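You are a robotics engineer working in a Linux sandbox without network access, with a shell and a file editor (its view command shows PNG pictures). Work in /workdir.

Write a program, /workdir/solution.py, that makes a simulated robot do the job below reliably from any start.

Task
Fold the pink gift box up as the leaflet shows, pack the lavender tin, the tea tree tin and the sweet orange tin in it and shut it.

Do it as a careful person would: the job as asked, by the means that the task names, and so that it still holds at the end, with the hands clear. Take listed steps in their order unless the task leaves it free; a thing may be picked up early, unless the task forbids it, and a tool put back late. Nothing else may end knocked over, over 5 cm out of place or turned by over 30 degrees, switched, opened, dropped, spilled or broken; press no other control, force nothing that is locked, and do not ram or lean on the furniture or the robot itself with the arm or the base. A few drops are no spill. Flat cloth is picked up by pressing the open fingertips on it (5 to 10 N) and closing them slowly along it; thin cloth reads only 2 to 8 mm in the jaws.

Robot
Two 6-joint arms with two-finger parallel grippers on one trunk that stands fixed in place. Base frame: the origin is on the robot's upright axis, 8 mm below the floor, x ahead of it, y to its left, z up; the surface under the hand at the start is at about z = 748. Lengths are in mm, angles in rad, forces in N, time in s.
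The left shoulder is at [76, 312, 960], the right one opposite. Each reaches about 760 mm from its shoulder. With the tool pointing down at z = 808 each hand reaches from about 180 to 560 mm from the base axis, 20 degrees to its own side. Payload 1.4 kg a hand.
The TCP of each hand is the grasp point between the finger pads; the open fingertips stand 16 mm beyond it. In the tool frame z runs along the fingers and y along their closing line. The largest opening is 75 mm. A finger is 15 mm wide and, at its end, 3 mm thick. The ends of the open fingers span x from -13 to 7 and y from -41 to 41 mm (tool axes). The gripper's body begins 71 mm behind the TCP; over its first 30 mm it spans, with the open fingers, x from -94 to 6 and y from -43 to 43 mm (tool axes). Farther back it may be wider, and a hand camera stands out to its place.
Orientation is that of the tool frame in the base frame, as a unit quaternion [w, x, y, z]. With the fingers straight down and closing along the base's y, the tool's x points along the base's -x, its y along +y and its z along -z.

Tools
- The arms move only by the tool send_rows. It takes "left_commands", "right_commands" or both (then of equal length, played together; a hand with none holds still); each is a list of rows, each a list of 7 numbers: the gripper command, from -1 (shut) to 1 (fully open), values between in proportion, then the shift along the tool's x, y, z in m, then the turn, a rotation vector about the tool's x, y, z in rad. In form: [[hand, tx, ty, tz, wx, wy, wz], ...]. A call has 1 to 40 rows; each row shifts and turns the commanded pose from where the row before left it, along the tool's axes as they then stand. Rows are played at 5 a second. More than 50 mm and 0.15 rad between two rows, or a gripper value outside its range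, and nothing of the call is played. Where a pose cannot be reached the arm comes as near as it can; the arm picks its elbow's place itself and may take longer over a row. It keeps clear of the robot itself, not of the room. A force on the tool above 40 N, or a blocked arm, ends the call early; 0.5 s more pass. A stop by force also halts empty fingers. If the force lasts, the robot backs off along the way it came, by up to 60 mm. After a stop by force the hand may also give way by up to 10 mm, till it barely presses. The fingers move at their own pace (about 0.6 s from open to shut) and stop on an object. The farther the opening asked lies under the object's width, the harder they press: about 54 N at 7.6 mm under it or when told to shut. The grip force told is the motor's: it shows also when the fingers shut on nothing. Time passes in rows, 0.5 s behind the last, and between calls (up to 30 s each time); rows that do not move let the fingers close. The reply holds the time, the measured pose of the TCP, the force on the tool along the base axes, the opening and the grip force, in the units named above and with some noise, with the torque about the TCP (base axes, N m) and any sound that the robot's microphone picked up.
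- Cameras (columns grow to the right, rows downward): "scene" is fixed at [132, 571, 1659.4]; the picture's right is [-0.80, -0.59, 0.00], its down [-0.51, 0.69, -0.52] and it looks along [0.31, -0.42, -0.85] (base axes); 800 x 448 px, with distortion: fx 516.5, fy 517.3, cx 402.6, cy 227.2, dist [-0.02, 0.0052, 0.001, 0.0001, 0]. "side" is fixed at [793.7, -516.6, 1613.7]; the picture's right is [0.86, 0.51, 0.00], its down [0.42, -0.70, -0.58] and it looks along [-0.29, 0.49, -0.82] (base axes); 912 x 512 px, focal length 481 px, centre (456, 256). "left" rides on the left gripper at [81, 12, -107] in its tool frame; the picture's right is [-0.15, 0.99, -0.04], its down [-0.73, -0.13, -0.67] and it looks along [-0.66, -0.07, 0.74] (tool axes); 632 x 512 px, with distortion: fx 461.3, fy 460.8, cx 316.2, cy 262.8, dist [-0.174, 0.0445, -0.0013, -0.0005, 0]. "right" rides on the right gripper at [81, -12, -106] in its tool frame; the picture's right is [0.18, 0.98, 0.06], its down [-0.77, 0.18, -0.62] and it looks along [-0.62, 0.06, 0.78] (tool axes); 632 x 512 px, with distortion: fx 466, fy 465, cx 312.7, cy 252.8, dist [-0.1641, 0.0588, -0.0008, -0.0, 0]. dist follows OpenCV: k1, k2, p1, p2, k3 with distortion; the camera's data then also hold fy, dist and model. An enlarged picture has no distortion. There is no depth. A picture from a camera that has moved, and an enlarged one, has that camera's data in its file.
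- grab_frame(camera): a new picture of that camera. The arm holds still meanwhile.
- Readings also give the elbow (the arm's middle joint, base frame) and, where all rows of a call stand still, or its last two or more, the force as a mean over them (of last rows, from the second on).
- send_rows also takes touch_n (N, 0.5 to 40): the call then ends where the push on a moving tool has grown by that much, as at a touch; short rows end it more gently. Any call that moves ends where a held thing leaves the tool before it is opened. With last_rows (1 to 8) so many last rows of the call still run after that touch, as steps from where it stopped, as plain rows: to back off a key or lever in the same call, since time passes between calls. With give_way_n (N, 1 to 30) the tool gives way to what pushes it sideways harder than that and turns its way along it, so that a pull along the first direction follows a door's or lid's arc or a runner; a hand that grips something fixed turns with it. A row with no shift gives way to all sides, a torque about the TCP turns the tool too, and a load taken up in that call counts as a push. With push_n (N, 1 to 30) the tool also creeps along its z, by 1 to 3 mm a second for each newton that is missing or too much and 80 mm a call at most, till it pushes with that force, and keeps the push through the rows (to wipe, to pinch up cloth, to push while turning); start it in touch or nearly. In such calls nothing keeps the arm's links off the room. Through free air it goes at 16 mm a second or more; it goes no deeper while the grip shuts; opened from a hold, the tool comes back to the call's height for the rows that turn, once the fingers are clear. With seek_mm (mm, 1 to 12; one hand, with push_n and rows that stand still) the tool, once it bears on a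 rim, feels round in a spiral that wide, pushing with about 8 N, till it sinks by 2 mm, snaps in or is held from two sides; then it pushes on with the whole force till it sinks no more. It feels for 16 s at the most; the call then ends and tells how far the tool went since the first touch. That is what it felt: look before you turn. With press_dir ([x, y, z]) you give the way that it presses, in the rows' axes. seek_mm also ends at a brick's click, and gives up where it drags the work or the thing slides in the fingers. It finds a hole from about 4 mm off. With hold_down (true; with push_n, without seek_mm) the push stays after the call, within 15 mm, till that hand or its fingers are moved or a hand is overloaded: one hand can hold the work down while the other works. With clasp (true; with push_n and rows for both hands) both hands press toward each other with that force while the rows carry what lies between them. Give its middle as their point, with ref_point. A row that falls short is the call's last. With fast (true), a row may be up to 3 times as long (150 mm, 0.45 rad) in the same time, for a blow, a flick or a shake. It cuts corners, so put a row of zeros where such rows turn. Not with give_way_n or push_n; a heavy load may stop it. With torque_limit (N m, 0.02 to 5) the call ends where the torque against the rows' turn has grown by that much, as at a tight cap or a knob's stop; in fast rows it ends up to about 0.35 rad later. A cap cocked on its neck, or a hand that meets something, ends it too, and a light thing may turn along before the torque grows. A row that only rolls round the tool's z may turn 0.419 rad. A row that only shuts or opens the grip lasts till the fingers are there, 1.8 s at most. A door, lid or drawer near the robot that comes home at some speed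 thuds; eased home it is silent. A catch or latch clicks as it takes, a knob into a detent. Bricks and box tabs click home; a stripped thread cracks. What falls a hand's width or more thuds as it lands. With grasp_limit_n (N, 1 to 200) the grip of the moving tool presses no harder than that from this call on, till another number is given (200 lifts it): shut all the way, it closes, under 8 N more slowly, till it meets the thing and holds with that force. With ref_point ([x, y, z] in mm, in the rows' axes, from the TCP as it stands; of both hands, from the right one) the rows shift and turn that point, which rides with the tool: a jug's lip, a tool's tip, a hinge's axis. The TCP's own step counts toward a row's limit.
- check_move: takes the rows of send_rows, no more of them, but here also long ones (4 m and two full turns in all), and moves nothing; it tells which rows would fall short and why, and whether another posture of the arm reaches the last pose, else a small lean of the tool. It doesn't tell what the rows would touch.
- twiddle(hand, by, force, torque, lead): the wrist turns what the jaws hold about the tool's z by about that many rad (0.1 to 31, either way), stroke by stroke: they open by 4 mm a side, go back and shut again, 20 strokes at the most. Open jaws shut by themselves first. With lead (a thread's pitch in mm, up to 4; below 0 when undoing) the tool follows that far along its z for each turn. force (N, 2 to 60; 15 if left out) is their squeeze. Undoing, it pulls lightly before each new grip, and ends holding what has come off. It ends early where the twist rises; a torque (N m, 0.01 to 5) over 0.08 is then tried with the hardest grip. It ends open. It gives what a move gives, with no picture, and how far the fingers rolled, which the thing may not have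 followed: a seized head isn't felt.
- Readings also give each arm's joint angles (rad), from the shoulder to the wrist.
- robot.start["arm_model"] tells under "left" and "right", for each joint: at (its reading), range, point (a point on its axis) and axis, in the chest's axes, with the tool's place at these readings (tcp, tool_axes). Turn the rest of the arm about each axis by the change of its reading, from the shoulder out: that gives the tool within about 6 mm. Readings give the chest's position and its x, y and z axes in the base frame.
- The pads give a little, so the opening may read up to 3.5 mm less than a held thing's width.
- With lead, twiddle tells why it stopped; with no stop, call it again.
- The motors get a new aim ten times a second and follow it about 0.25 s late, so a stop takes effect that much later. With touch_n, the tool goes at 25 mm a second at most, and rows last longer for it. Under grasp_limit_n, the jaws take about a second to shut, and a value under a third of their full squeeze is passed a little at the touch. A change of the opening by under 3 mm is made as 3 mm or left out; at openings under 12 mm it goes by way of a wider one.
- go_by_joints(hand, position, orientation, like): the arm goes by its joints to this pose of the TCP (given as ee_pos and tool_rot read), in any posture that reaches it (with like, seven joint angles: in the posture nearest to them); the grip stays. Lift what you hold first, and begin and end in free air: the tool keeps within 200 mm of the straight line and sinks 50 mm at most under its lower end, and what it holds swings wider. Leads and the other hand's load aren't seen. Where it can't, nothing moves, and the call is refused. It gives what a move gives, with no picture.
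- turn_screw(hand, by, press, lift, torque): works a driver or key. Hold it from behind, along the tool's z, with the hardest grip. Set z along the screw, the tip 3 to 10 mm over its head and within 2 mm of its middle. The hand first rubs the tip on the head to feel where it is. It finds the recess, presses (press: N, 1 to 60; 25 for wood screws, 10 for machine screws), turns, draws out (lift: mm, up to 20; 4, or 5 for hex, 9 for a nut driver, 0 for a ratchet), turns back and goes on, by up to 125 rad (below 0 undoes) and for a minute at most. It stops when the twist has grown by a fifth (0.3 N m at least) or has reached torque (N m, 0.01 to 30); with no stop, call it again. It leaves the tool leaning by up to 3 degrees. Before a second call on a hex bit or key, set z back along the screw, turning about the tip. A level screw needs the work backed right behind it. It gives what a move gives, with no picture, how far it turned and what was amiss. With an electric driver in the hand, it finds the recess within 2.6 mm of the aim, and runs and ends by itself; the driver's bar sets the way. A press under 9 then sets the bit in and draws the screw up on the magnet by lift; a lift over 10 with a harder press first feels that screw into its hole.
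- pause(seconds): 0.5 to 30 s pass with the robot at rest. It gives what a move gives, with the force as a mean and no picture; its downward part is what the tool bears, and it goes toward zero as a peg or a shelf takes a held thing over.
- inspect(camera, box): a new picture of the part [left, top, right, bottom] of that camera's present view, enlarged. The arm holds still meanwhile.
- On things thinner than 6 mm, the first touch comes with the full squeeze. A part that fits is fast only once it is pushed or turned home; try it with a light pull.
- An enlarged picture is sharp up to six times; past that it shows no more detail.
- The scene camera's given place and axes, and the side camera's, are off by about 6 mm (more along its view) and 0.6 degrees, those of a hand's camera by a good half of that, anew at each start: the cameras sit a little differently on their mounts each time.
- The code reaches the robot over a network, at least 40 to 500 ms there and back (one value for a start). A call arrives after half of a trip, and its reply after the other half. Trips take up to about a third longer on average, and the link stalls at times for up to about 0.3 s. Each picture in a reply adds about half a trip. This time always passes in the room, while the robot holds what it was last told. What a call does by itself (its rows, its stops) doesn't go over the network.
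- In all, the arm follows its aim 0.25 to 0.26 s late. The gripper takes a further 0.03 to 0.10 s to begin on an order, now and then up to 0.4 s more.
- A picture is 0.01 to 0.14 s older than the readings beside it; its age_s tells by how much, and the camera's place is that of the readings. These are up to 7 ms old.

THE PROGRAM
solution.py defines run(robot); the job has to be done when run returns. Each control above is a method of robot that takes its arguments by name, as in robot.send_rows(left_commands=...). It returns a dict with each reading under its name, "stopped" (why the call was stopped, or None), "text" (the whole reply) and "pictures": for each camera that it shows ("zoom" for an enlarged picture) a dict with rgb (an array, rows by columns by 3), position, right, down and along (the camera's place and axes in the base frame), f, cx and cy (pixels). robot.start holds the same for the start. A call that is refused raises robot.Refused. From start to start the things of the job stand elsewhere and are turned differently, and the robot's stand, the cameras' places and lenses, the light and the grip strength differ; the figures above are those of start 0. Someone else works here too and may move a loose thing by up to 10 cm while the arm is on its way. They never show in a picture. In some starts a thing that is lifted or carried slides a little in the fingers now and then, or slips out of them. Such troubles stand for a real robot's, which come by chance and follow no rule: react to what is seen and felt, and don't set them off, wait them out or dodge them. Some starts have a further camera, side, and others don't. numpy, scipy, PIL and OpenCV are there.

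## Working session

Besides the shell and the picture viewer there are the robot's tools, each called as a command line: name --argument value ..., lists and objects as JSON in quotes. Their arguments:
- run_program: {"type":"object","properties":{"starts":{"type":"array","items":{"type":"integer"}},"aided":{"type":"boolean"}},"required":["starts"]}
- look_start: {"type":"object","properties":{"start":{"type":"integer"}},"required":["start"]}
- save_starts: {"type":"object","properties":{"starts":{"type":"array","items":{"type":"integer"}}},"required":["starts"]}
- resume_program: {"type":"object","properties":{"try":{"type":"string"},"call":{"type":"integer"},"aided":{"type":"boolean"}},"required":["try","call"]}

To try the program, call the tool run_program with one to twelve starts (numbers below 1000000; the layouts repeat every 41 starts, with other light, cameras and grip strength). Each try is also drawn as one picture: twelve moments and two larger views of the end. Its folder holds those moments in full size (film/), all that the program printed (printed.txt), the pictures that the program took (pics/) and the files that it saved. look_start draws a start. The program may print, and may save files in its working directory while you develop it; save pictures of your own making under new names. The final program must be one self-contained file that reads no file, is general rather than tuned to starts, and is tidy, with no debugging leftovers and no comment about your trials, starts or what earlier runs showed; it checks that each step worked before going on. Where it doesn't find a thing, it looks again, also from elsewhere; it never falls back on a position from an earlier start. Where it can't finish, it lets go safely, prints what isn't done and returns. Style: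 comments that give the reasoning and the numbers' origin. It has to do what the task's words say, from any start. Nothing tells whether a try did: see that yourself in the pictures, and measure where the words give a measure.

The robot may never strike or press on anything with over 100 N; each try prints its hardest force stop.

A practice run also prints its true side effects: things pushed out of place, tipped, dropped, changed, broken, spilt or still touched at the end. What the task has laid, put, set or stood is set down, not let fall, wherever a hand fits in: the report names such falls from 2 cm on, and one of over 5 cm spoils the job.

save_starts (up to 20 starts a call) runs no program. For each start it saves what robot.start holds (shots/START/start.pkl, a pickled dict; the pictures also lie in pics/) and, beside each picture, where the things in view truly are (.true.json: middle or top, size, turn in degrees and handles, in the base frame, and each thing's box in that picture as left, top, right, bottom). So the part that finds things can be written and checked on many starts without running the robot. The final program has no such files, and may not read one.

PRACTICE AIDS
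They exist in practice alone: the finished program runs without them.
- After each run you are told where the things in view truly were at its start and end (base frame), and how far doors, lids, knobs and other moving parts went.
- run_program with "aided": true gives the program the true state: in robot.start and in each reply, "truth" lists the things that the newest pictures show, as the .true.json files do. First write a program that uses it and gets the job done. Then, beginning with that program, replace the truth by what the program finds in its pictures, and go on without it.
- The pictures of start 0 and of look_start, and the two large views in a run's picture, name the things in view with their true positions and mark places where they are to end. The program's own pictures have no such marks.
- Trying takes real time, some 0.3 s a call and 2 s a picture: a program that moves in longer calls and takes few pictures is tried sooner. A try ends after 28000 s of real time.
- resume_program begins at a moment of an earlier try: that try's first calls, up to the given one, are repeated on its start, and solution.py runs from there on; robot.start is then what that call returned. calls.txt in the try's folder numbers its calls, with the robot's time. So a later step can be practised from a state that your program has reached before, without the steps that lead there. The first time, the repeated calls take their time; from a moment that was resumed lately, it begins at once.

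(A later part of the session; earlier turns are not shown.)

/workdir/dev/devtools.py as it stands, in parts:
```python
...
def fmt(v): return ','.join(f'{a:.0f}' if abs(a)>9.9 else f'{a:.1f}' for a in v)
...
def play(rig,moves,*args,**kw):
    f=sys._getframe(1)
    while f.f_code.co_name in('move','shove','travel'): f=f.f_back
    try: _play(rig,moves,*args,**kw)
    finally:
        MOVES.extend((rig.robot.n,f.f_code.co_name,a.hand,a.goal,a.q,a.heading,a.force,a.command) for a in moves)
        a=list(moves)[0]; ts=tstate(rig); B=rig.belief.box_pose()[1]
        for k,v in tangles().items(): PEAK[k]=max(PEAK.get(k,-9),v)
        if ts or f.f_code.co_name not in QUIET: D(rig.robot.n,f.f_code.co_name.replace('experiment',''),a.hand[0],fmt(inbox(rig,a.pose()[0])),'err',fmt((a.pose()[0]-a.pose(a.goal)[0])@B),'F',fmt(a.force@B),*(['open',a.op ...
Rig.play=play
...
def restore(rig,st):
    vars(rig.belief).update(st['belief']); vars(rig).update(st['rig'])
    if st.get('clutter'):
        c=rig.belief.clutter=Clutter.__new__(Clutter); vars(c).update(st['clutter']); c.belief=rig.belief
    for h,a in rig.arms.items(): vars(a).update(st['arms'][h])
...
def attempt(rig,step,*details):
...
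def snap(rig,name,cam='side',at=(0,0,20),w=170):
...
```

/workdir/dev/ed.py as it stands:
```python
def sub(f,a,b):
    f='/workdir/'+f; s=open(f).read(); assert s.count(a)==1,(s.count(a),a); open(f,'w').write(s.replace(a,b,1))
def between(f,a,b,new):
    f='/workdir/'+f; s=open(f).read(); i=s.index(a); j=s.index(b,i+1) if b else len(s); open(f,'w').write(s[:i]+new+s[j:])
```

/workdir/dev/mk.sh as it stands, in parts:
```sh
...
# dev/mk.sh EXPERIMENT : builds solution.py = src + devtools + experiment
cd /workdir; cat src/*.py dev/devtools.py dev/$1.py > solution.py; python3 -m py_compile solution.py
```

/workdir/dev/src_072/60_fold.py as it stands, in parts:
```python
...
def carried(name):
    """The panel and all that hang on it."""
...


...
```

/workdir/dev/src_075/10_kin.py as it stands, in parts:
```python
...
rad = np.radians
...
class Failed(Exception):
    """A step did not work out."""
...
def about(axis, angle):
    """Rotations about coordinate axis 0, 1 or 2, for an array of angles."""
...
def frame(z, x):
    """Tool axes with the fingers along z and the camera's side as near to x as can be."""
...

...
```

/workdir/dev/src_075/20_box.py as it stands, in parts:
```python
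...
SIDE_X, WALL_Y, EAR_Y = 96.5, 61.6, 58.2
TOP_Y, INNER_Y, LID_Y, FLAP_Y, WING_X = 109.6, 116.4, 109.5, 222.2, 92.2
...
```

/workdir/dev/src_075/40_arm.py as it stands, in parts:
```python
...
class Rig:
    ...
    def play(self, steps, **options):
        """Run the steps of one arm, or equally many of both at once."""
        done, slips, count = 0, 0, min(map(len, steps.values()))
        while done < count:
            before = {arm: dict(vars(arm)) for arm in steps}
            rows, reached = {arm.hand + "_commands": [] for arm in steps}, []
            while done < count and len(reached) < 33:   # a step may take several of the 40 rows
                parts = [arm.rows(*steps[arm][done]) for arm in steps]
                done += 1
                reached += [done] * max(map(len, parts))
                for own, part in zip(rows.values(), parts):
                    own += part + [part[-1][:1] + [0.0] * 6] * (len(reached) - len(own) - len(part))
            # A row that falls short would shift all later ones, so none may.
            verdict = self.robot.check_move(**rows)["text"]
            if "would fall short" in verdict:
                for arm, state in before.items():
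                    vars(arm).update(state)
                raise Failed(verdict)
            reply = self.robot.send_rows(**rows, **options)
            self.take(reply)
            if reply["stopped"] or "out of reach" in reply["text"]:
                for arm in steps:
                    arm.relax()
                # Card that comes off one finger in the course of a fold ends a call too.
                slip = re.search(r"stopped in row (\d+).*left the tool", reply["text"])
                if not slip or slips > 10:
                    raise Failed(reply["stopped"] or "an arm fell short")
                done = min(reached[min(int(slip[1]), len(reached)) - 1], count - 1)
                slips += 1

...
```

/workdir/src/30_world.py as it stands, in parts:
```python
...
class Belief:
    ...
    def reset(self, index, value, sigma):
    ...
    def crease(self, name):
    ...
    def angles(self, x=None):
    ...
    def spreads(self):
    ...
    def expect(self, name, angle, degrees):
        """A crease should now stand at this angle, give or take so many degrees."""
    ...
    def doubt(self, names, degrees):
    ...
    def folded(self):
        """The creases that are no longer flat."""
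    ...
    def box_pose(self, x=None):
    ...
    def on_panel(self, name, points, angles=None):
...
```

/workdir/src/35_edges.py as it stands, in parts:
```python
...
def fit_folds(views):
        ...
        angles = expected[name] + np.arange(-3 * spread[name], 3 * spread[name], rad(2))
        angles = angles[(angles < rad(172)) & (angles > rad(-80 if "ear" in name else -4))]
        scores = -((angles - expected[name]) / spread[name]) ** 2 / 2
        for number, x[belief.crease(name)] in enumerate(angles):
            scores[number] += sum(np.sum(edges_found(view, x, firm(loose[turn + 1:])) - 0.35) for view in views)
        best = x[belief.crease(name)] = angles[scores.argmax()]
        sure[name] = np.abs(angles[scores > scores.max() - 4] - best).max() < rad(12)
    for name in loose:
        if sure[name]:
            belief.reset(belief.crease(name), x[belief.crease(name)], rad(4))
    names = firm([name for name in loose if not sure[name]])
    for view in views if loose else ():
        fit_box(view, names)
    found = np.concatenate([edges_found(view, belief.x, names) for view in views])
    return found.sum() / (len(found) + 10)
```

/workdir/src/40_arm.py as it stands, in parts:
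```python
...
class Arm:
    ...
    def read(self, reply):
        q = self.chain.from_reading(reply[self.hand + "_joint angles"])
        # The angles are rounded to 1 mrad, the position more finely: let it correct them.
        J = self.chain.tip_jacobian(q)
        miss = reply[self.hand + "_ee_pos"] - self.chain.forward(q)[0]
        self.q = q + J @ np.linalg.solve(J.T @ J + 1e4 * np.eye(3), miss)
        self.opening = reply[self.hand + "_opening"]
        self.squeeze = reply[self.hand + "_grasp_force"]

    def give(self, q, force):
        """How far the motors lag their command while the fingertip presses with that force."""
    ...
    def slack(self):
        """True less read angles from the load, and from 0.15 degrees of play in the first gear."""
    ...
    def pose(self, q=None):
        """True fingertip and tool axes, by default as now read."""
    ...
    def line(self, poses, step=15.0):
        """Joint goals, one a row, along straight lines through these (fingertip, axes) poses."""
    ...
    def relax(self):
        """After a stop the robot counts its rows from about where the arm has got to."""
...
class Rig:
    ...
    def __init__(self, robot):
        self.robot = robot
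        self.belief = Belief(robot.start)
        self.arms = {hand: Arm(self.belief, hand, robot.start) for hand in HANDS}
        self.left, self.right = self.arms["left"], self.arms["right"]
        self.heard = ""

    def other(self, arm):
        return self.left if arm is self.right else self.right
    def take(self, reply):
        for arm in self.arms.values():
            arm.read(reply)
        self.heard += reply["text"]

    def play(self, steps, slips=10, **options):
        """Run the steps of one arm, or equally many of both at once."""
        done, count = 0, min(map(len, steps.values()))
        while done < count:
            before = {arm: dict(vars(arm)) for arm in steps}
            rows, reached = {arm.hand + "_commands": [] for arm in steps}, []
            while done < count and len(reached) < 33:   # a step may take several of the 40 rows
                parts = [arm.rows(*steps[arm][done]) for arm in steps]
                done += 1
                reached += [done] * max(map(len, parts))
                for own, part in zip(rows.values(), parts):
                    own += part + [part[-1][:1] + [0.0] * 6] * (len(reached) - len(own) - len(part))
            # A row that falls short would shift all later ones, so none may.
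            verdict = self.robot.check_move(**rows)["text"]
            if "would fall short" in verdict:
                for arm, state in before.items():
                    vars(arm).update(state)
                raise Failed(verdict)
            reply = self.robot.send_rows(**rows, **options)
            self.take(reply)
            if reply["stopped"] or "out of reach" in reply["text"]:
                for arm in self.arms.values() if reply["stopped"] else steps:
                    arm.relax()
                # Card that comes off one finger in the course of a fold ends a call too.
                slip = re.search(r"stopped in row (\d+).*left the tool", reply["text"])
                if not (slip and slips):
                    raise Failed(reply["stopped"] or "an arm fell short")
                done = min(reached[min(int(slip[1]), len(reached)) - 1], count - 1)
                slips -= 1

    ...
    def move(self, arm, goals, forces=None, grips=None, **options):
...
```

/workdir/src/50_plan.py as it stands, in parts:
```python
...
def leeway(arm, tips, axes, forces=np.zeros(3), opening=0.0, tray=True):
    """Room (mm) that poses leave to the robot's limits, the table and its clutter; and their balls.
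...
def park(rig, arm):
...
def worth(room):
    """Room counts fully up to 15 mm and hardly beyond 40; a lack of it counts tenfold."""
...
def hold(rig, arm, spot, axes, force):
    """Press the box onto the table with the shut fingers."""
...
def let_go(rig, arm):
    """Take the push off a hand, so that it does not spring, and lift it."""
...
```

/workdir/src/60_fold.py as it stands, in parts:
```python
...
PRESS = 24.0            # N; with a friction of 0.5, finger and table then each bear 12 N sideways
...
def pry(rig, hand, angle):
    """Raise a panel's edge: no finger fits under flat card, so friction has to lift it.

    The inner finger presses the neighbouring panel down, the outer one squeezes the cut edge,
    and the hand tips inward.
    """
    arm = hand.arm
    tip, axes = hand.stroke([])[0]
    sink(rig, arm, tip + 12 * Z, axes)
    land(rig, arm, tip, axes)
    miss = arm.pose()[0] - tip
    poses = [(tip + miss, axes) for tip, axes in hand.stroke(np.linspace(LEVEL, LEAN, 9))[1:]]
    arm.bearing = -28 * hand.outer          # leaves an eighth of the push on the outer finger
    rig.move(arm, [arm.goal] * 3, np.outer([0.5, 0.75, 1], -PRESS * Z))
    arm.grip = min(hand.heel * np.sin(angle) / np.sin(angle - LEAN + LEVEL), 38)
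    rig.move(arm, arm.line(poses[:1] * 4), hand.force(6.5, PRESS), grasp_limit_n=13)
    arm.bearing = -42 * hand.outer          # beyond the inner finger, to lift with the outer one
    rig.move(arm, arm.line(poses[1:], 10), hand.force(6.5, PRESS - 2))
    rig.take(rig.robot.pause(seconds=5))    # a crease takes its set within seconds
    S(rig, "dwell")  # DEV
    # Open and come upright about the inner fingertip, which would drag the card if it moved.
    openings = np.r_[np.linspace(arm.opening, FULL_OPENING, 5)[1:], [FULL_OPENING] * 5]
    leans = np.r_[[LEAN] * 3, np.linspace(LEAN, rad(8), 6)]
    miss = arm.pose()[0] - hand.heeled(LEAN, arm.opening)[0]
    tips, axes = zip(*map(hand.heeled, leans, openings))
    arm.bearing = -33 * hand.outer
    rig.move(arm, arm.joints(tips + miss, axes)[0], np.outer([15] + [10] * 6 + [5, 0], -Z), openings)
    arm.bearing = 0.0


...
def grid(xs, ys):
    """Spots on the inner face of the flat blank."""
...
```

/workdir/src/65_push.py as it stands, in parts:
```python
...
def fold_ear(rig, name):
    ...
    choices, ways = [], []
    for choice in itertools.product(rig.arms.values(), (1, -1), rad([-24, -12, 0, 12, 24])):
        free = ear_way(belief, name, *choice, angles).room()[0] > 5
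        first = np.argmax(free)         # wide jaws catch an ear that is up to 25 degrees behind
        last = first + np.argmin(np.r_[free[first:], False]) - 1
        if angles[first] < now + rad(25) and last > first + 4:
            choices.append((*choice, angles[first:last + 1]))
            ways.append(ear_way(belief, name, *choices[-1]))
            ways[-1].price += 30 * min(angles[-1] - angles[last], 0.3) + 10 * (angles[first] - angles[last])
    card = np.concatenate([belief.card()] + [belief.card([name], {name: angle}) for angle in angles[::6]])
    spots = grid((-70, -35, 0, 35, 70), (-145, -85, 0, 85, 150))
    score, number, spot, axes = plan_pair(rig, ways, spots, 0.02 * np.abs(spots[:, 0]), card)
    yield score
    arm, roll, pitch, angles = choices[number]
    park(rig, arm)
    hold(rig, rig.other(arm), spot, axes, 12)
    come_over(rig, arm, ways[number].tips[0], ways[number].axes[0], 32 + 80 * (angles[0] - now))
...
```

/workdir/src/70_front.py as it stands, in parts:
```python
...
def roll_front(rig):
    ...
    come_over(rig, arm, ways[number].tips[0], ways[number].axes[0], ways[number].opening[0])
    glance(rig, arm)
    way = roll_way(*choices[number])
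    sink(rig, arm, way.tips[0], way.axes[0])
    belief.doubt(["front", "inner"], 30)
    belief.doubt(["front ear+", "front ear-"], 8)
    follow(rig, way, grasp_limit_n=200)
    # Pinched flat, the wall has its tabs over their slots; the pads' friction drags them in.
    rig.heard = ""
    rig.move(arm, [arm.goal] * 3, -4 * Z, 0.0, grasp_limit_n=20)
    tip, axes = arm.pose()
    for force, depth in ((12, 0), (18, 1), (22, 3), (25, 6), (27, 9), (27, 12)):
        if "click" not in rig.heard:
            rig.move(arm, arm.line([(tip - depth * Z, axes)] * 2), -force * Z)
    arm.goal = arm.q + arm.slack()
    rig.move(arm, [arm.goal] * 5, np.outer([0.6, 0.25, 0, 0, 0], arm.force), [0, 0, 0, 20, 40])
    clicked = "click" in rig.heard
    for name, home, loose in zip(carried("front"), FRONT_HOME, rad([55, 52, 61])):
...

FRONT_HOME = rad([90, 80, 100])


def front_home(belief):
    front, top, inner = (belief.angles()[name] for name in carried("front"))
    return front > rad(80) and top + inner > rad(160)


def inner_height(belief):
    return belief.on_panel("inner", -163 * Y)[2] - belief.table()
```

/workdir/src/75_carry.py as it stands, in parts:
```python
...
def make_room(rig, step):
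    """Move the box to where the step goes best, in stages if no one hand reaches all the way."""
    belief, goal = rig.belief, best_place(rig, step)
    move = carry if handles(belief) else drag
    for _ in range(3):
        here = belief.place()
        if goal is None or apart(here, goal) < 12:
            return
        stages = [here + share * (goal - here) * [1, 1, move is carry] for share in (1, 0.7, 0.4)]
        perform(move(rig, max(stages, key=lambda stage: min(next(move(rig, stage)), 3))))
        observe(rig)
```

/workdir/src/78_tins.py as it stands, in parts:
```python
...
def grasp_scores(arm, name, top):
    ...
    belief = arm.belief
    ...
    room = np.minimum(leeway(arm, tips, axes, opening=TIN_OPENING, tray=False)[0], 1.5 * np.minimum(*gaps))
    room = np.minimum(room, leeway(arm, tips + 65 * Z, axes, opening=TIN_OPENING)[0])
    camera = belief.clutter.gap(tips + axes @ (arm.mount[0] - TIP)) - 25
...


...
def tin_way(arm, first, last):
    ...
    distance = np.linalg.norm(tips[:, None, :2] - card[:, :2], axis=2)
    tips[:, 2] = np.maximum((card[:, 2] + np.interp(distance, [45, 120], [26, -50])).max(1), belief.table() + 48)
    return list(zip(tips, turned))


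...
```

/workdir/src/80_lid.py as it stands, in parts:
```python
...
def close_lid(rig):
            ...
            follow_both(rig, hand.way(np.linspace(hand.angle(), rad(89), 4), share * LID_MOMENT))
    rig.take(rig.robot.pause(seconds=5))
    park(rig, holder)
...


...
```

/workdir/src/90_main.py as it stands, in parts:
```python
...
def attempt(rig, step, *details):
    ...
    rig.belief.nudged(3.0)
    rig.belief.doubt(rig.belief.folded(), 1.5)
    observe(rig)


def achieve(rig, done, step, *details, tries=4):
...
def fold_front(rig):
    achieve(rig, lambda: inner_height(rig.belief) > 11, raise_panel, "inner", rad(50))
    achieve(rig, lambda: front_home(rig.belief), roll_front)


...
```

```bash
cd /workdir && python3 - <<'EOF'
import sys; sys.path.insert(0,'dev')
from ed import *
# stops in pauses
sub('src/40_arm.py','''        self.heard = ""

''','''        self.clicked = False                # the microphone has heard the front's tabs go home

''')
sub('src/40_arm.py','''            arm.read(reply)
        self.heard += reply["text"]
''','''            arm.read(reply)
            if reply["stopped"]:
                arm.relax()
        self.clicked |= bool(re.search("heard:.*click", reply["text"]))

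    def wait(self, seconds):
        reply = self.robot.pause(seconds=seconds)
        self.take(reply)
        if reply["stopped"]:
            raise Failed(reply["stopped"])
''')
sub('src/40_arm.py','''                for arm in self.arms.values() if reply["stopped"] else steps:
''','''                for arm in steps:
''')
sub('src/40_arm.py','''        self.squeeze = reply[self.hand + "_grasp_force"]
''','''        self.squeeze = reply[self.hand + "_grasp_force"]
        self.felt = np.array(reply[self.hand + "_force"], float)
''')
sub('src/60_fold.py','''    rig.take(rig.robot.pause(seconds=5))    # a crease''','''    rig.wait(5)                             # a crease''')
sub('src/80_lid.py','''rig.take(rig.robot.pause(seconds=5))''','''rig.wait(5)''')
# ears
sub('src/65_push.py','''ways[-1].price += 30 * min(angles[-1] - angles[last], 0.3) + 10 * (angles[first] - angles[last])''',
 '''ways[-1].price += np.interp(angles[-1] - angles[last], [0, 0.3, 3], [0, 12, 24]) + 10 * (angles[first] - now)''')
# unsure creases take the best angle
sub('src/35_edges.py','''        if sure[name]:
            belief.reset(belief.crease(name), x[belief.crease(name)], rad(4))
''','''        belief.reset(belief.crease(name), x[belief.crease(name)], rad(4) if sure[name] else spread[name])
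''')
# front
between('src/70_front.py','''    rig.heard = ""
''','''FRONT_HOME =''','''    rig.clicked = False
    rig.move(arm, [arm.goal] * 3, -4 * Z, 0.0, grasp_limit_n=20)
    tip, axes = arm.pose()
    for force, depth in ((12, 0), (18, 1), (22, 3), (25, 6), (27, 9), (27, 12)):
        if not rig.clicked:
            rig.move(arm, arm.line([(tip - depth * Z, axes)] * 2), -force * Z)
    arm.goal = arm.q + arm.slack()
    rig.move(arm, [arm.goal] * 5, np.outer([0.6, 0.25, 0, 0, 0], arm.force), [0, 0, 0, 20, 40])
    for name, angle, spread in zip(carried("front"), rad([80, 65, 90]), (20, 0, 25)):
        belief.expect(name, angle, spread)
    if rig.clicked:
        lock_front(belief)
    park(rig, arm)
    let_go(rig, rig.other(arm))


def lock_front(belief):
    """With the tabs in their slots, the front and all that it holds can stand in one way only."""
    for name, angle in zip(carried("front") + ["front ear+", "front ear-", "side+", "side-"], [90, 80, 100] + 4 * [90]):
        belief.expect(name, rad(angle), int(name == "front"))


def press_front(rig):
    """Push the tabs deeper with the shut fingers, set across the wall's top so that they cannot slip off."""
    belief = rig.belief
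    spots = grid((-50, -25, 0, 25, 50), [5.5 - WALL_Y]) + (TOP_Y - WALL_Y + 1.5) * Z
    turns = [belief.box_pose()[1] @ about(1, lean) @ frame(-Z, about(2, twist) @ Y)
             for lean in rad([-15, 0, 15]) for twist in rad([-25, 0, 25, 155, 180, 205])]
    choices = list(itertools.product(rig.arms.values(), spots, turns))
    scores = [worth(leeway(arm, belief.on_panel("floor", spot), axes, -PRESS * Z)[0]) - 60 * (1 + axes[2, 2])
              for arm, spot, axes in choices]
    yield max(scores)
    arm, spot, axes = choices[np.argmax(scores)]
    park(rig, rig.other(arm))
    hold(rig, arm, spot, axes, 14)
    rig.move(arm, [arm.goal] * 12, np.outer(np.r_[17:27:3, [27] * 8], -Z))
    let_go(rig, arm)


''')
between('src/70_front.py','''FRONT_HOME =''','''def inner_height''','''def front_stands(belief):
    """Unless the tabs hold it, the front wall springs back to about 50 degrees."""
    return belief.angles()["front"] > rad(80)


''')
sub('src/75_carry.py','front_home(belief)','front_stands(belief)')
sub('src/90_main.py','''    achieve(rig, lambda: front_home(rig.belief), roll_front)
''','''    for _ in range(3):
        achieve(rig, lambda: front_stands(rig.belief), roll_front)
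        lock_front(rig.belief)
        if rig.clicked:
            return
        attempt(rig, press_front)
''')
sub('src/90_main.py','''    rig.belief.doubt(rig.belief.folded(), 1.5)
''','''    rig.belief.doubt([name for name, spread in rig.belief.spreads().items() if 0 < spread < rad(3)], 1.5)
''')
# tins
sub('src/78_tins.py','tips + 65 * Z','tips + 72 * Z')
sub('src/78_tins.py','[45, 120], [26, -50]','[45, 250], [26, -180]')
sub('dev/devtools.py',"'F',fmt(a.force@B),","'F',fmt(a.force@B),f'|{np.linalg.norm(a.felt):.0f}|',")
sub('dev/devtools.py',"    if st.get('clutter'):","    if not hasattr(rig,'clicked'): rig.clicked=False\n    if st.get('clutter'):")
EOF
cat > dev/e30.py <<'EOF'
RESUME='/workdir/runs/076_start3/cp_596.pkl'; FIRST=4
_experiment=experiment
def experiment(rig):
    lock_front(rig.belief)
    attempt(rig,press_front); snap(rig,'pressed',at=(0,-55,30),w=110)
    if not rig.clicked: attempt(rig,press_front)
EOF
dev/mk.sh e30
```

```text
(no output)
```

resume_program --try "076_start3" --call 596 --aided true

```text
start 3: the program ran to its end; ended at 873 s after 29 calls; force stops 1, the hardest at 40 N; side effects: none; picture: runs/077_start3/film.png
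truly, at the start (base frame, mm): pink gift box middle [377.0, -166.0, 751.0], turned 171.0 degrees; lavender tin middle [368.0, 188.0, 763.0], turned 4.0 degrees; pink gift box inside top [376.0, -168.0, 752.0], turned 171.0 degrees; tea tree tin middle [371.0, 263.0, 763.0], turned -170.0 degrees; sweet orange tin middle [359.0, 119.0, 763.0], turned 153.0 degrees; tin tray middle [370.0, 193.0, 755.0], turned -16.0 degrees; pink gift box right side middle [258.0, -147.0, 751.0], turned to 0.0 degrees (shut 90.0, open 0.0); pink gift box right front ear middle [272.0, -61.0, 751.0], turned to -0.0 degrees (shut 90.0, open 0.0); pink gift box front wall middle [390.0, -81.0, 751.0], turned to -0.0 degrees (shut 90.0, open 0.0); pink gift box wall top middle [395.0, -54.0, 751.0], turned to -0.0 degrees (shut 90.0, open 0.0); pink gift box inner wall middle [399.0, -28.0, 751.0], turned to -0.0 degrees (shut 90.0, open 0.0); pink gift box right back ear middle [244.0, -231.0, 751.0], turned to 0.0 degrees (shut 90.0, open 0.0); pink gift box back wall middle [363.0, -251.0, 751.0], turned to -0.0 degrees (shut 90.0, open 0.0); pink gift box left side middle [496.0, -185.0, 751.0], turned to 0.0 degrees (shut 90.0, open 0.0); pink gift box left front ear middle [510.0, -99.0, 751.0], turned to -0.0 degrees (shut 90.0, open 0.0); pink gift box right lid wing middle [241.0, -315.0, 751.0], turned to 0.0 degrees (shut 90.0, open 0.0)
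truly, at the end (base frame, mm): pink gift box middle [397.0, -155.0, 751.0], turned 170.0 degrees; lavender tin middle [368.0, 188.0, 763.0], turned 4.0 degrees; pink gift box inside top [397.0, -157.0, 753.0], turned 170.0 degrees; tea tree tin middle [371.0, 263.0, 763.0], turned -170.0 degrees; sweet orange tin middle [359.0, 119.0, 763.0], turned 153.0 degrees; pink gift box right back ear middle [318.0, -201.0, 775.0], turned to 87.4 degrees (shut 90.0, open 0.0); pink gift box right side middle [302.0, -138.0, 775.0], turned to 90.0 degrees (shut 90.0, open 0.0); pink gift box back wall middle [382.0, -239.0, 751.0], turned to -0.0 degrees (shut 90.0, open 0.0); pink gift box wall top middle [408.0, -97.0, 799.0], turned to 93.4 degrees (shut 90.0, open 0.0); pink gift box left back ear middle [455.0, -227.0, 775.0], turned to 86.2 degrees (shut 90.0, open 0.0); pink gift box lid middle [367.0, -319.0, 751.0], turned to 0.1 degrees (shut 90.0, open 0.0); pink gift box right front ear middle [341.0, -86.0, 775.0], turned to 89.6 degrees (shut 90.0, open 0.0); pink gift box inner wall middle [407.0, -101.0, 775.0], turned to 85.8 degrees (shut 90.0, open 0.0); pink gift box right lid wing middle [259.0, -302.0, 751.0], turned to 0.1 degrees (shut 90.0, open 0.0); pink gift box front wall middle [408.0, -94.0, 775.0], turned to 89.4 degrees (shut 90.0, open 0.0); pink gift box left side middle [492.0, -172.0, 775.0], turned to 90.0 degrees (shut 90.0, open 0.0)
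truly, parts that move: pink gift box right side turns from 90 (shut) to 0 (open) degrees: 0 at the start, 0 to 159.1 on the way, 90 at the end; pink gift box right front ear turns from 90 (shut) to 0 (open) degrees: -0 at the start, -72.7 to 136.1 on the way, 89.6 at the end; pink gift box front wall turns from 90 (shut) to 0 (open) degrees: -0 at the start, -2.6 to 90.3 on the way, 89.4 at the end; pink gift box wall top turns from 90 (shut) to 0 (open) degrees: -0 at the start, -0 to 97.4 on the way, 93.4 at the end; pink gift box inner wall turns from 90 (shut) to 0 (open) degrees: -0 at the start, -0 to 109.6 on the way, 85.8 at the end; pink gift box right back ear turns from 90 (shut) to 0 (open) degrees: 0 at the start, -72.7 to 156.6 on the way, 87.4 at the end; pink gift box back wall turns from 90 (shut) to 0 (open) degrees: -0 at the start, -0.3 to 0.6 on the way, -0 at the end; pink gift box left side turns from 90 (shut) to 0 (open) degrees: 0 at the start, 0 to 154.5 on the way, 90 at the end
```

```bash
cd /workdir; cut -c1-170 $(ls -d runs/* | tail -1)/detail.txt
```

```text
CHECKPOINT 597 597
597 PRESS_FRONT score 22
601 swing_to r 45,247,225 err 0.1,-2.1,-2.7 F 0.0,0.0,0.0 |1| box=[397, -155, 751],170,t0 front=90 top=75 inner=104 s+=90 s-=90 fe+=90 fe-=90 be+=87 be-=86
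604 glance l -0.1,-0.1,0.0
606 sink l -4.6,-52,73 err -4.6,3.9,10 F 0.0,0.0,0.0 |2| 
608 land l -2.0,-54,52 err -2.0,2.4,0.7 F 0.0,0.0,-2.5 |5| top=80 inner=99
   !! 610 heard: click, click
610 land l -2.5,-53,52 err -2.5,2.9,0.9 F 0.0,0.0,-5.0 |10| top=81 inner=98
612 hold l -3.1,-53,52 err -0.6,0.1,0.1 F 0.0,0.0,-14 |15| top=82 inner=97
614 press_front l -2.5,-54,50 err 0.0,-0.4,-1.9 F 0.0,0.0,-27 |26| front=89 top=93 inner=86
616 let_go l -3.1,-53,50 err -0.5,0.4,-1.4 F 0.0,0.0,0.0 |3| 
  624 873s obs[6] at 392,-153,170 e(-5,2,-6,0) top=80/93 inner=100/86 fe+=90 fe-=90
END 625 at 392,-153,170 e(-5,2,-6,0) front=89 top=80/93 inner=100/86 s+=90 s-=90 fe+=90 fe-=90 be+=88 be-=86
```

```bash
cd /workdir
python3 - <<'EOF'
import sys; sys.path.insert(0,'dev')
from ed import *
sub('src/90_main.py','''        lock_front(rig.belief)
        if rig.clicked:
            return
        attempt(rig, press_front)
''','''        lock_front(rig.belief, 78)
        attempt(rig, press_front)
        if rig.clicked and front_stands(rig.belief):
            return
    raise Failed("the front's tabs do not click home")
''')
sub('src/70_front.py','''    if rig.clicked:
        lock_front(belief)
''','''    if rig.clicked:
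        lock_front(belief, 80)
''')
between('src/70_front.py','def lock_front','def press_front','''def lock_front(belief, top):
    """With the tabs in their slots, the front and all that it holds can stand in one way only."""
    for name in carried("front") + ["front ear+", "front ear-", "side+", "side-"]:
        belief.expect(name, rad({"top": top, "inner": 180 - top}.get(name, 90)), int(name == "front"))


''')
sub('src/70_front.py','''np.outer(np.r_[17:27:3, [27] * 8], -Z))
''','''np.outer(np.r_[17:PRESS:3, [PRESS] * 9], -Z))
    lock_front(belief, 90)
''')
EOF
dev/mk.sh full
```

```text
(no output)
```

run_program --starts '[9,2,4]' --aided true

```text
start 9: the program ran to its end; ended at 1294 s after 974 calls; force stops 1, the hardest at 46 N; side effects: none; picture: runs/078_start9/film.png
truly, at the start (base frame, mm): pink gift box middle [321.0, -173.0, 736.0], turned 148.0 degrees; lavender tin middle [477.0, 78.0, 748.0], turned 115.0 degrees; pink gift box inside top [320.0, -175.0, 737.0], turned 148.0 degrees; tea tree tin middle [333.0, 97.0, 748.0], turned 82.0 degrees; sweet orange tin middle [414.0, 80.0, 748.0], turned 57.0 degrees; pink gift box front wall middle [366.0, -101.0, 736.0], turned to -0.0 degrees (shut 90.0, open 0.0); pink gift box left side middle [423.0, -237.0, 736.0], turned to 0.0 degrees (shut 90.0, open 0.0); pink gift box wall top middle [381.0, -77.0, 736.0], turned to -0.0 degrees (shut 90.0, open 0.0); pink gift box back wall middle [275.0, -246.0, 736.0], turned to -0.0 degrees (shut 90.0, open 0.0); pink gift box left front ear middle [469.0, -163.0, 736.0], turned to -0.0 degrees (shut 90.0, open 0.0); pink gift box inner wall middle [395.0, -55.0, 736.0], turned to -0.0 degrees (shut 90.0,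 open 0.0); pink gift box left back ear middle [378.0, -309.0, 736.0], turned to 0.0 degrees (shut 90.0, open 0.0); tin tray middle [401.0, 87.0, 740.0], turned -102.0 degrees; pink gift box right side middle [218.0, -110.0, 736.0], turned to 0.0 degrees (shut 90.0, open 0.0); pink gift box right front ear middle [265.0, -36.0, 736.0], turned to -0.0 degrees (shut 90.0, open 0.0); pink gift box right back ear middle [173.0, -182.0, 736.0], turned to 0.0 degrees (shut 90.0, open 0.0)
truly, at the end (base frame, mm): pink gift box middle [365.0, -140.0, 736.0], turned 173.0 degrees; lavender tin middle [477.0, 78.0, 748.0], turned 115.0 degrees; pink gift box inside top [365.0, -141.0, 738.0], turned 173.0 degrees; tea tree tin middle [333.0, 97.0, 748.0], turned 82.0 degrees; sweet orange tin middle [414.0, 80.0, 748.0], turned 57.0 degrees; pink gift box right side middle [270.0, -128.0, 760.0], turned to 91.1 degrees (shut 90.0, open 0.0); pink gift box right back ear middle [289.0, -190.0, 759.0], turned to 87.9 degrees (shut 90.0, open 0.0); pink gift box right front ear middle [306.0, -73.0, 759.0], turned to 88.2 degrees (shut 90.0, open 0.0); pink gift box inner wall middle [374.0, -71.0, 788.0], turned to 78.5 degrees (shut 90.0, open 0.0); pink gift box back wall middle [355.0, -225.0, 736.0], turned to -0.0 degrees (shut 90.0, open 0.0); pink gift box wall top middle [376.0, -49.0, 778.0], turned to 32.2 degrees (shut 90.0, open 0.0); pink gift box right lid wing middle [236.0, -294.0, 736.0], turned to 0.1 degrees (shut 90.0, open 0.0); pink gift box front wall middle [375.0, -64.0, 755.0], turned to 52.3 degrees (shut 90.0, open 0.0); pink gift box left back ear middle [426.0, -207.0, 759.0], turned to 86.7 degrees (shut 90.0, open 0.0); pink gift box lid middle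 [345.0, -305.0, 736.0], turned to 0.0 degrees (shut 90.0, open 0.0); pink gift box left front ear middle [439.0, -89.0, 759.0], turned to 88.2 degrees (shut 90.0, open 0.0)
truly, parts that move: pink gift box front wall turns from 90 (shut) to 0 (open) degrees: -0 at the start, -2.3 to 90.7 on the way, 52.3 at the end; pink gift box left side turns from 90 (shut) to 0 (open) degrees: 0 at the start, 0 to 161.1 on the way, 91.1 at the end; pink gift box wall top turns from 90 (shut) to 0 (open) degrees: -0 at the start, -1.5 to 60 on the way, 32.2 at the end; pink gift box back wall turns from 90 (shut) to 0 (open) degrees: -0 at the start, -2 to 10.4 on the way, -0 at the end; pink gift box left front ear turns from 90 (shut) to 0 (open) degrees: -0 at the start, -77.9 to 147.1 on the way, 88.2 at the end; pink gift box inner wall turns from 90 (shut) to 0 (open) degrees: -0 at the start, -0 to 138.7 on the way, 78.5 at the end; pink gift box left back ear turns from 90 (shut) to 0 (open) degrees: 0 at the start, -78 to 146.3 on the way, 86.7 at the end; pink gift box right side turns from 90 (shut) to 0 (open) degrees: 0 at the start, 0 to 160.5 on the way, 91.1 at the end
trouble: stopped in row 8 (right hand): the force on the tool passed its limit at 46 N (the readings are from after the stop); the commanded pose is now the measured one
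trouble: the left hand has met something

start 2: the program ran to its end; ended at 1151 s after 823 calls; force stops 0; side effects: none; picture: runs/078_start2/film.png
truly, at the start (base frame, mm): pink gift box middle [484.0, -207.0, 747.0], turned 144.0 degrees; lavender tin middle [386.0, 86.0, 759.0], turned 57.0 degrees; pink gift box inside top [483.0, -208.0, 748.0], turned 144.0 degrees; tea tree tin middle [460.0, 128.0, 759.0], turned -132.0 degrees; sweet orange tin middle [509.0, 187.0, 759.0], turned -95.0 degrees; pink gift box right back ear middle [337.0, -204.0, 747.0], turned to 0.0 degrees (shut 90.0, open 0.0); pink gift box right side middle [387.0, -135.0, 747.0], turned to 0.0 degrees (shut 90.0, open 0.0); pink gift box right lid wing middle [296.0, -278.0, 747.0], turned to 0.0 degrees (shut 90.0, open 0.0); pink gift box right front ear middle [439.0, -65.0, 747.0], turned to -0.0 degrees (shut 90.0, open 0.0); pink gift box back wall middle [434.0, -276.0, 747.0], turned to -0.0 degrees (shut 90.0, open 0.0); pink gift box lid middle [386.0, -341.0, 747.0], turned to -0.0 degrees (shut 90.0, open 0.0); pink gift box front wall middle [535.0, -138.0, 747.0], turned to -0.0 degrees (shut 90.0, open 0.0); pink gift box lid flap middle [341.0, -402.0, 747.0], turned to 0.0 degrees (shut 90.0, open 0.0); pink gift box wall top middle [551.0, -115.0, 747.0], turned to -0.0 degrees (shut 90.0, open 0.0); pink gift box inner wall middle [567.0, -94.0, 747.0], turned to -0.0 degrees (shut 90.0, open 0.0); tin tray middle [441.0, 146.0, 751.0], turned 125.0 degrees
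truly, at the end (base frame, mm): pink gift box middle [367.0, -204.0, 747.0], turned 177.0 degrees; lavender tin middle [386.0, 86.0, 759.0], turned 57.0 degrees; pink gift box inside top [367.0, -205.0, 748.0], turned 177.0 degrees; tea tree tin middle [460.0, 128.0, 759.0], turned -132.0 degrees; sweet orange tin middle [509.0, 187.0, 759.0], turned -95.0 degrees; pink gift box right back ear middle [295.0, -259.0, 770.0], turned to 86.6 degrees (shut 90.0, open 0.0); pink gift box right side middle [271.0, -198.0, 771.0], turned to 90.8 degrees (shut 90.0, open 0.0); pink gift box inner wall middle [372.0, -123.0, 800.0], turned to 78.0 degrees (shut 90.0, open 0.0); pink gift box left back ear middle [433.0, -269.0, 770.0], turned to 84.6 degrees (shut 90.0, open 0.0); pink gift box back wall middle [362.0, -289.0, 749.0], turned to 5.3 degrees (shut 90.0, open 0.0); pink gift box right front ear middle [304.0, -140.0, 770.0], turned to 87.5 degrees (shut 90.0, open 0.0); pink gift box lid middle [357.0, -369.0, 756.0], turned to -0.6 degrees (shut 90.0, open 0.0); pink gift box left side middle [463.0, -210.0, 771.0], turned to 90.8 degrees (shut 90.0, open 0.0); pink gift box wall top middle [373.0, -106.0, 783.0], turned to 20.7 degrees (shut 90.0, open 0.0); pink gift box right lid wing middle [248.0, -365.0, 756.0], turned to 0.1 degrees (shut 90.0, open 0.0); pink gift box front wall middle [372.0, -125.0, 763.0], turned to 43.1 degrees (shut 90.0, open 0.0)
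truly, parts that move: pink gift box right back ear turns from 90 (shut) to 0 (open) degrees: 0 at the start, -49.9 to 137.9 on the way, 86.6 at the end; pink gift box right side turns from 90 (shut) to 0 (open) degrees: 0 at the start, 0 to 154.1 on the way, 90.8 at the end; pink gift box right lid wing turns from 90 (shut) to 0 (open) degrees: 0 at the start, 0 to 0.1 on the way, 0.1 at the end; pink gift box right front ear turns from 90 (shut) to 0 (open) degrees: -0 at the start, -49.5 to 137.9 on the way, 87.5 at the end; pink gift box back wall turns from 90 (shut) to 0 (open) degrees: -0 at the start, -0.4 to 24.8 on the way, 5.3 at the end; pink gift box lid turns from 90 (shut) to 0 (open) degrees: -0 at the start, -0.6 to 0.3 on the way, -0.6 at the end; pink gift box front wall turns from 90 (shut) to 0 (open) degrees: -0 at the start, -1.9 to 90.7 on the way, 43.1 at the end; pink gift box lid flap turns from 90 (shut) to 0 (open) degrees: 0 at the start, 0 to 0.1 on the way, 0.1 at the end
trouble: the left hand has met something
trouble: the left hand has met something
trouble: the left hand has met something

start 4: the program ran to its end; ended at 1367 s after 796 calls; force stops 1, the hardest at 61 N; side effects: gift box is still touched; picture: runs/078_start4/film.png
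truly, at the start (base frame, mm): pink gift box middle [441.0, 113.0, 746.0], turned -155.0 degrees; lavender tin middle [506.0, 437.0, 758.0], turned -20.0 degrees; pink gift box inside top [442.0, 112.0, 747.0], turned -155.0 degrees; tea tree tin middle [351.0, 356.0, 758.0], turned -77.0 degrees; sweet orange tin middle [410.0, 424.0, 758.0], turned -13.0 degrees; pink gift box right side middle [332.0, 61.0, 746.0], turned to 0.0 degrees (shut 90.0, open 0.0); pink gift box right front ear middle [295.0, 140.0, 746.0], turned to -0.0 degrees (shut 90.0, open 0.0); tin tray middle [417.0, 399.0, 750.0], turned -63.0 degrees; pink gift box right back ear middle [369.0, -15.0, 746.0], turned to 0.0 degrees (shut 90.0, open 0.0); pink gift box inner wall middle [381.0, 240.0, 746.0], turned to -0.0 degrees (shut 90.0, open 0.0); pink gift box wall top middle [392.0, 215.0, 746.0], turned to -0.0 degrees (shut 90.0, open 0.0); pink gift box right lid wing middle [415.0, -86.0, 746.0], turned to 0.0 degrees (shut 90.0, open 0.0); pink gift box front wall middle [404.0, 191.0, 746.0], turned to -0.0 degrees (shut 90.0, open 0.0); pink gift box back wall middle [478.0, 36.0, 746.0], turned to -0.0 degrees (shut 90.0, open 0.0); pink gift box left front ear middle [512.0, 244.0, 746.0], turned to -0.0 degrees (shut 90.0, open 0.0); pink gift box lid middle [513.0, -37.0, 746.0], turned to -0.0 degrees (shut 90.0, open 0.0)
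truly, at the end (base frame, mm): pink gift box middle [393.0, -63.0, 746.0], turned -175.0 degrees; lavender tin middle [506.0, 437.0, 758.0], turned -20.0 degrees; pink gift box inside top [393.0, -65.0, 747.0], turned -175.0 degrees; tea tree tin middle [351.0, 356.0, 758.0], turned -77.0 degrees; sweet orange tin middle [410.0, 424.0, 758.0], turned -13.0 degrees; pink gift box back wall middle [400.0, -149.0, 748.0], turned to 4.9 degrees (shut 90.0, open 0.0); pink gift box right back ear middle [329.0, -128.0, 769.0], turned to 88.8 degrees (shut 90.0, open 0.0); pink gift box left back ear middle [466.0, -116.0, 769.0], turned to 87.6 degrees (shut 90.0, open 0.0); pink gift box right side middle [297.0, -72.0, 770.0], turned to 91.9 degrees (shut 90.0, open 0.0); pink gift box left side middle [488.0, -55.0, 770.0], turned to 91.9 degrees (shut 90.0, open 0.0); pink gift box front wall middle [386.0, 13.0, 765.0], turned to 52.0 degrees (shut 90.0, open 0.0); pink gift box right front ear middle [321.0, -11.0, 769.0], turned to 88.6 degrees (shut 90.0, open 0.0); pink gift box left front ear middle [453.0, 1.0, 769.0], turned to 88.6 degrees (shut 90.0, open 0.0); pink gift box inner wall middle [385.0, 16.0, 809.0], turned to 57.0 degrees (shut 90.0, open 0.0); pink gift box wall top middle [384.0, 29.0, 787.0], turned to 17.5 degrees (shut 90.0, open 0.0); pink gift box lid middle [408.0, -229.0, 754.0], turned to -0.7 degrees (shut 90.0, open 0.0)
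truly, parts that move: pink gift box right side turns from 90 (shut) to 0 (open) degrees: 0 at the start, 0 to 161.9 on the way, 91.9 at the end; pink gift box right front ear turns from 90 (shut) to 0 (open) degrees: -0 at the start, -77 to 135.3 on the way, 88.6 at the end; pink gift box right back ear turns from 90 (shut) to 0 (open) degrees: 0 at the start, -77.1 to 157.2 on the way, 88.8 at the end; pink gift box inner wall turns from 90 (shut) to 0 (open) degrees: -0 at the start, -0 to 130 on the way, 57 at the end; pink gift box wall top turns from 90 (shut) to 0 (open) degrees: -0 at the start, -0.1 to 61.1 on the way, 17.5 at the end; pink gift box right lid wing turns from 90 (shut) to 0 (open) degrees: 0 at the start, 0 to 0 on the way, 0 at the end; pink gift box front wall turns from 90 (shut) to 0 (open) degrees: -0 at the start, -3.2 to 90.7 on the way, 52 at the end; pink gift box back wall turns from 90 (shut) to 0 (open) degrees: -0 at the start, -3.6 to 20.6 on the way, 4.9 at the end
trouble: stopped in row 16 (right hand): the arm was blocked; the commanded pose is now the measured one
trouble: the left hand has met something
trouble: the left hand has met something
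```

```bash
cd /workdir; for d in $(ls -d runs/* | tail -3); do echo $d; ls -l --time-style=full-iso $d/solution.py $d/log.txt | cut -d' ' -f6-8; grep "^##\|EXC\|END" $d/log.txt | cut -c1-200; done
```

```text
runs/078_start2
 2863 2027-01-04
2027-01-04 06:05:26.449959503 +0000
## 70 125s survey done (91s real) at 487,-207,144 e(2,0,-2,0) tea 464,132,762 e(3.8,3.5,2.7) lav 389,90,761 e(2.6,3.7,2.2) swe 512,188,760 e(2.6,1.1,0.7)
## 253 390s fold_sides done (268s real)
## 518 759s fold_ears done (392s real)
EXC Failed("the front's tabs do not click home") ['fold_front:2319']
END 823 at 369,-205,177 e(2,-1,-5,0) front=95/43 top=90/21 inner=90/78 back=0/5 s+=90 s-=90 fe+=90/88 fe-=90/88 be+=87 be-=84 w-=0
runs/078_start4
 3434 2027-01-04
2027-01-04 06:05:26.215758076 +0000
## 79 176s survey done (121s real) at 447,110,205 e(6,-4,-1,0) swe 418,423,762 e(7.8,-1.2,3.7) tea 358,355,761 e(7.0,-1.4,2.7) lav 513,437,762 e(6.8,-0.2,3.9)
## 331 615s fold_sides done (405s real)
## 573 1025s fold_ears done (441s real)
EXC Refused('-1.0918618762457237 is not a number from -1 to 1') ['fold_front:2314', 'achieve:2279', 'attempt:2467', 'attempt:2262', 'perform:2450', 'perform:1886', 'spy:2449', 'roll_front:1699', 'come
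END 796 at 397,-68,185 e(5,-5,-3,0) front=72/52 top=65/18 inner=159/57 back=0/5 s+=91 s-=92 fe+=89 fe-=90 be+=88 be-=87
runs/078_start9
 3776 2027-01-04
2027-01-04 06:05:26.774218615 +0000
## 74 131s survey done (94s real) at 322,-174,148 e(1,0,-3,0) swe 416,85,750 e(2.3,4.8,1.7) tea 334,102,750 e(1.2,4.6,1.9) lav 481,81,753 e(3.7,3.2,5.1)
## 270 381s fold_sides done (260s real)
## 634 860s fold_ears done (520s real)
EXC Failed('4 tries did not do it') ['fold_front:2314', 'achieve:2281']
END 974 at 366,-139,173 e(1,0,-5,0) front=47/52 top=65/32 inner=50/78 s+=91 s-=91 fe+=87 fe-=96/88 be+=88 be-=87
```

```bash
cd /workdir; for s in 9 2 4; do echo "== $s"; grep -v "^##\|^END\|^EXC" runs/078_start$s/log.txt | sed 's/ obs\[/[/; s/ at / /; s/ score / #/' | awk '/^[0-9]/{printf "\n%s", $0; next} {sub(/^ *[0-9]+ [0-9]+s/,""); sub(/ e\([^)]*\)/,""); printf " %s", substr($0,1,130)}'; echo; done
```

```text
== 9

75 RAISE_PANEL s- 163 #21 [4] 322,-175,148 s-=30^57
100 RAISE_PANEL s- 163 #21 [4] 323,-175,148 s-=83^140
125 CARRY 355,-165,174 #24 [4] 358,-165,174
144 RAISE_PANEL s- 173 #20 [4] 354,-165,174 s-=94^146 fe-=-41 be-=-41
169 CARRY 375,-165,166 #24 [4] 374,-166,167
188 RAISE_PANEL s+ 163 #16 [10] 378,-167,166 s+=26/28^59
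219 RAISE_PANEL s+ 163 #18 [4] 377,-166,167 s+=83^139
246 RAISE_PANEL s+ 173 #21 [4] 379,-166,167 s+=93^147 fe+=-40 be+=-41
271 FOLD_EAR fe+ #13 [4] 379,-165,166 s+=86 fe+=21^29
314 FOLD_EAR fe+ #28 [4] 379,-166,167 fe+=87
355 CARRY 335,-165,182 #24 [4] 332,-166,182 s-=91
374 FOLD_EAR fe- #9 [4] 332,-165,182 s-=86 fe-=56
417 FOLD_EAR fe- #15 [6] 332,-165,182 fe-=87
460 CARRY 375,-195,166 #20 [4] 377,-193,166
481 FOLD_EAR be+ #1 [6] 377,-193,166 be+=22^30
526 FOLD_EAR be+ #27 [6] 377,-193,166 be+=89
569 CARRY 355,-165,174 #24 [4] 358,-165,174
590 FOLD_EAR be- #18 [6] 357,-164,173 be-=87
635 CARRY 345,-195,174 #24 [4] 344,-193,174
656 RAISE_PANEL inner 50 #16 [4] 346,-192,174 top=-1/6^18 inner=29/20^41
681 CARRY 345,-240,158 #21 [4] 348,-238,158
702 ROLL_FRONT #6    !! 722 stopped in row 33 (left hand): the held thing left the tool; the commanded pose is now the measured one    !! 742 stopped in row 8 (right hand): the force on the tool passed its limit 46 N (the readings are from after the stop); the c TROUBLE stopped in row 8 (right hand): the force on the tool passed its limit 46 N (the readings are from after the stop); the com [14] 344,-230,165 front=45/49^91 top=65/33^60 inner=39/71^126 fe+=99/87
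771 CARRY 365,-150,174 #21 [4] 363,-151,174
790 ROLL_FRONT #17    !! 808 stopped in row 20 (left hand): the held thing left the tool; the commanded pose is now the measured one    !! 810 stopped in row 1 (left hand): the held thing left the tool; the commanded pose is now the measured one [12] 364,-150,173 front=49/52^91 s+=90 s-=90 fe-=95/87
851 ROLL_FRONT #17    !! 877 stopped in row 2 (left hand): the held thing left the tool; the commanded pose is now the measured one TROUBLE the left hand has met something 25 ['attempt', 'perform', 'perform', 'spy', 'roll_front', 'park', 'rise', 'travel'] [14] 366,-140,173 front=44/52^87 top=65/17 inner=35/75^131 fe+=88
918 ROLL_FRONT #18 [12] 366,-139,173 top=65/32^60 inner=50/78^139
== 2

71 RAISE_PANEL s+ 163 #17 [10] 487,-207,144 s+=29^59
102 RAISE_PANEL s+ 163 #15 [4] 485,-207,144 s+=82^136
129 CARRY 385,-165,178 #24 [4] 386,-166,177
146 RAISE_PANEL s+ 173 #19 [4] 386,-166,177 s+=90^146 fe+=-20 be+=-21
171 RAISE_PANEL s- 163 #22 [10] 372,-167,178 s-=17/26^57 fe-=3/0
202 RAISE_PANEL s- 163 #22 [4] 368,-167,178 s-=80^118 fe-=-0
229 RAISE_PANEL s- 163 #22 [4] 358,-166,178 s-=91^146 fe-=-34 be-=-35
254 CARRY 385,-165,178 #24 [4] 383,-163,178
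273 FOLD_EAR fe+ #18 [6] 383,-163,179 s+=87 fe+=88
318 CARRY 385,-195,178 #24 [4] 384,-195,178
337 FOLD_EAR fe- #6 [12] 382,-196,178 s-=85 fe-=8^19
386 FOLD_EAR fe- #21 [6] 392,-192,181 fe-=83^91
431 FOLD_EAR be+ #28 [6] 392,-192,181 be+=87
474 FOLD_EAR be- #26 [6] 390,-191,180 be-=85
519 RAISE_PANEL inner 50 #16 [10] 390,-192,180 top=0/4^12 inner=28/26^50
550 CARRY 415,-240,174 #24 [4] 412,-239,175
569 ROLL_FRONT #1 TROUBLE the left hand has met something 25 ['attempt', 'perform', 'perform', 'spy', 'roll_front', 'park', 'rise', 'travel'] [14] 390,-221,170 front=37/52^90 top=65/5^16 inner=32/77^127 fe-=85
632 ROLL_FRONT #15 TROUBLE the left hand has met something 25 ['attempt', 'perform', 'perform', 'spy', 'roll_front', 'park', 'rise', 'travel'] [14] 384,-217,170 front=46/52^91 top=65/14^60 s+=90 s-=90 fe+=92/88 fe-=93/88
695 ROLL_FRONT #13 TROUBLE the left hand has met something 25 ['attempt', 'perform', 'perform', 'spy', 'roll_front', 'park', 'rise', 'travel'] [14] 375,-209,173 front=96/52^76 inner=40/78^113 back=0/5^25 fe+=89^102
758 PRESS_FRONT #22 [4] 373,-209,174 front=95/45 top=90/21 inner=90/78^100 fe-=90/88
780 PRESS_FRONT #22 [4] 371,-207,175
802 PRESS_FRONT #22 [4] 369,-205,177
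== 4

80 RAISE_PANEL s+ 163 #17 [4] 448,109,205 s+=32^60
105 RAISE_PANEL s+ 163 #15 [4] 446,109,206 s+=85^141 fe+=-5 be+=-5
132 CARRY 405,-15,198 #24 [6] 410,-14,199
155 RAISE_PANEL s+ 171 #13 [6] 411,-13,198 s+=95^148 fe+=-41 be+=-43
184 RAISE_PANEL s- 163 #15 [12] 399,-18,199 s-=27/25^56 fe-=-5/0 be-=-7/0
219 RAISE_PANEL s- 163 #17 [6] 397,-18,199 s-=80^123 fe-=-0 be-=-1
250 RAISE_PANEL s- 173 #16    !! 265 stopped in row 16 (right hand): the arm was blocked; the commanded pose is now the measured one TROUBLE stopped in row 16 (right hand): the arm was blocked; the commanded pose is now the measured one 28 ['attempt', 'perform',  [4] 362,-40,202 fe-=-7 be-=-7
284 CARRY 405,-120,182 #24 [8] 407,-123,182 s+=91
307 RAISE_PANEL s- 175 #18 [4] 401,-124,182 s-=94^149 fe-=-41 be-=-41
332 FOLD_EAR fe+ #20 [8] 400,-124,183 s+=86 fe+=87
377 CARRY 395,-75,186 #24 [6] 393,-78,185
402 FOLD_EAR fe- #14 [4] 391,-78,186 s-=84 fe-=70
441 FOLD_EAR fe- #27 [6] 390,-79,186 fe-=88
484 FOLD_EAR be+ #18 [6] 389,-80,185 be+=90
529 FOLD_EAR be- #29 [6] 389,-81,185 be-=89
574 RAISE_PANEL inner 50 #16 [10] 389,-80,185 top=0/6^18 inner=32/21^40
605 ROLL_FRONT #24 TROUBLE the left hand has met something 25 ['attempt', 'perform', 'perform', 'spy', 'roll_front', 'park', 'rise', 'travel'] [12] 393,-72,186 front=43/52^91 top=65/27^60 inner=43/72^130 back=0/4^21 s+=88 s-=89
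668 ROLL_FRONT #23 TROUBLE the left hand has met something 25 ['attempt', 'perform', 'perform', 'spy', 'roll_front', 'park', 'rise', 'travel']    !! 710 stopped in row 2 (right hand): the force on the tool passed its limit 61 N (the readings are from after the stop); the c [6] 397,-68,185 front=49/52^91 inner=37/72^123 fe+=90/87
725 ROLL_FRONT #23    !! 761 stopped in row 6 (left hand): the held thing left the tool; the commanded pose is now the measured one [10] 397,-68,185 front=73/52^85 top=65/18 inner=159/57^118 s+=91
782 ROLL_FRONT #24    REFUSED 796 check_move -1.0918618762457237 is not a number from -1 to 1
```

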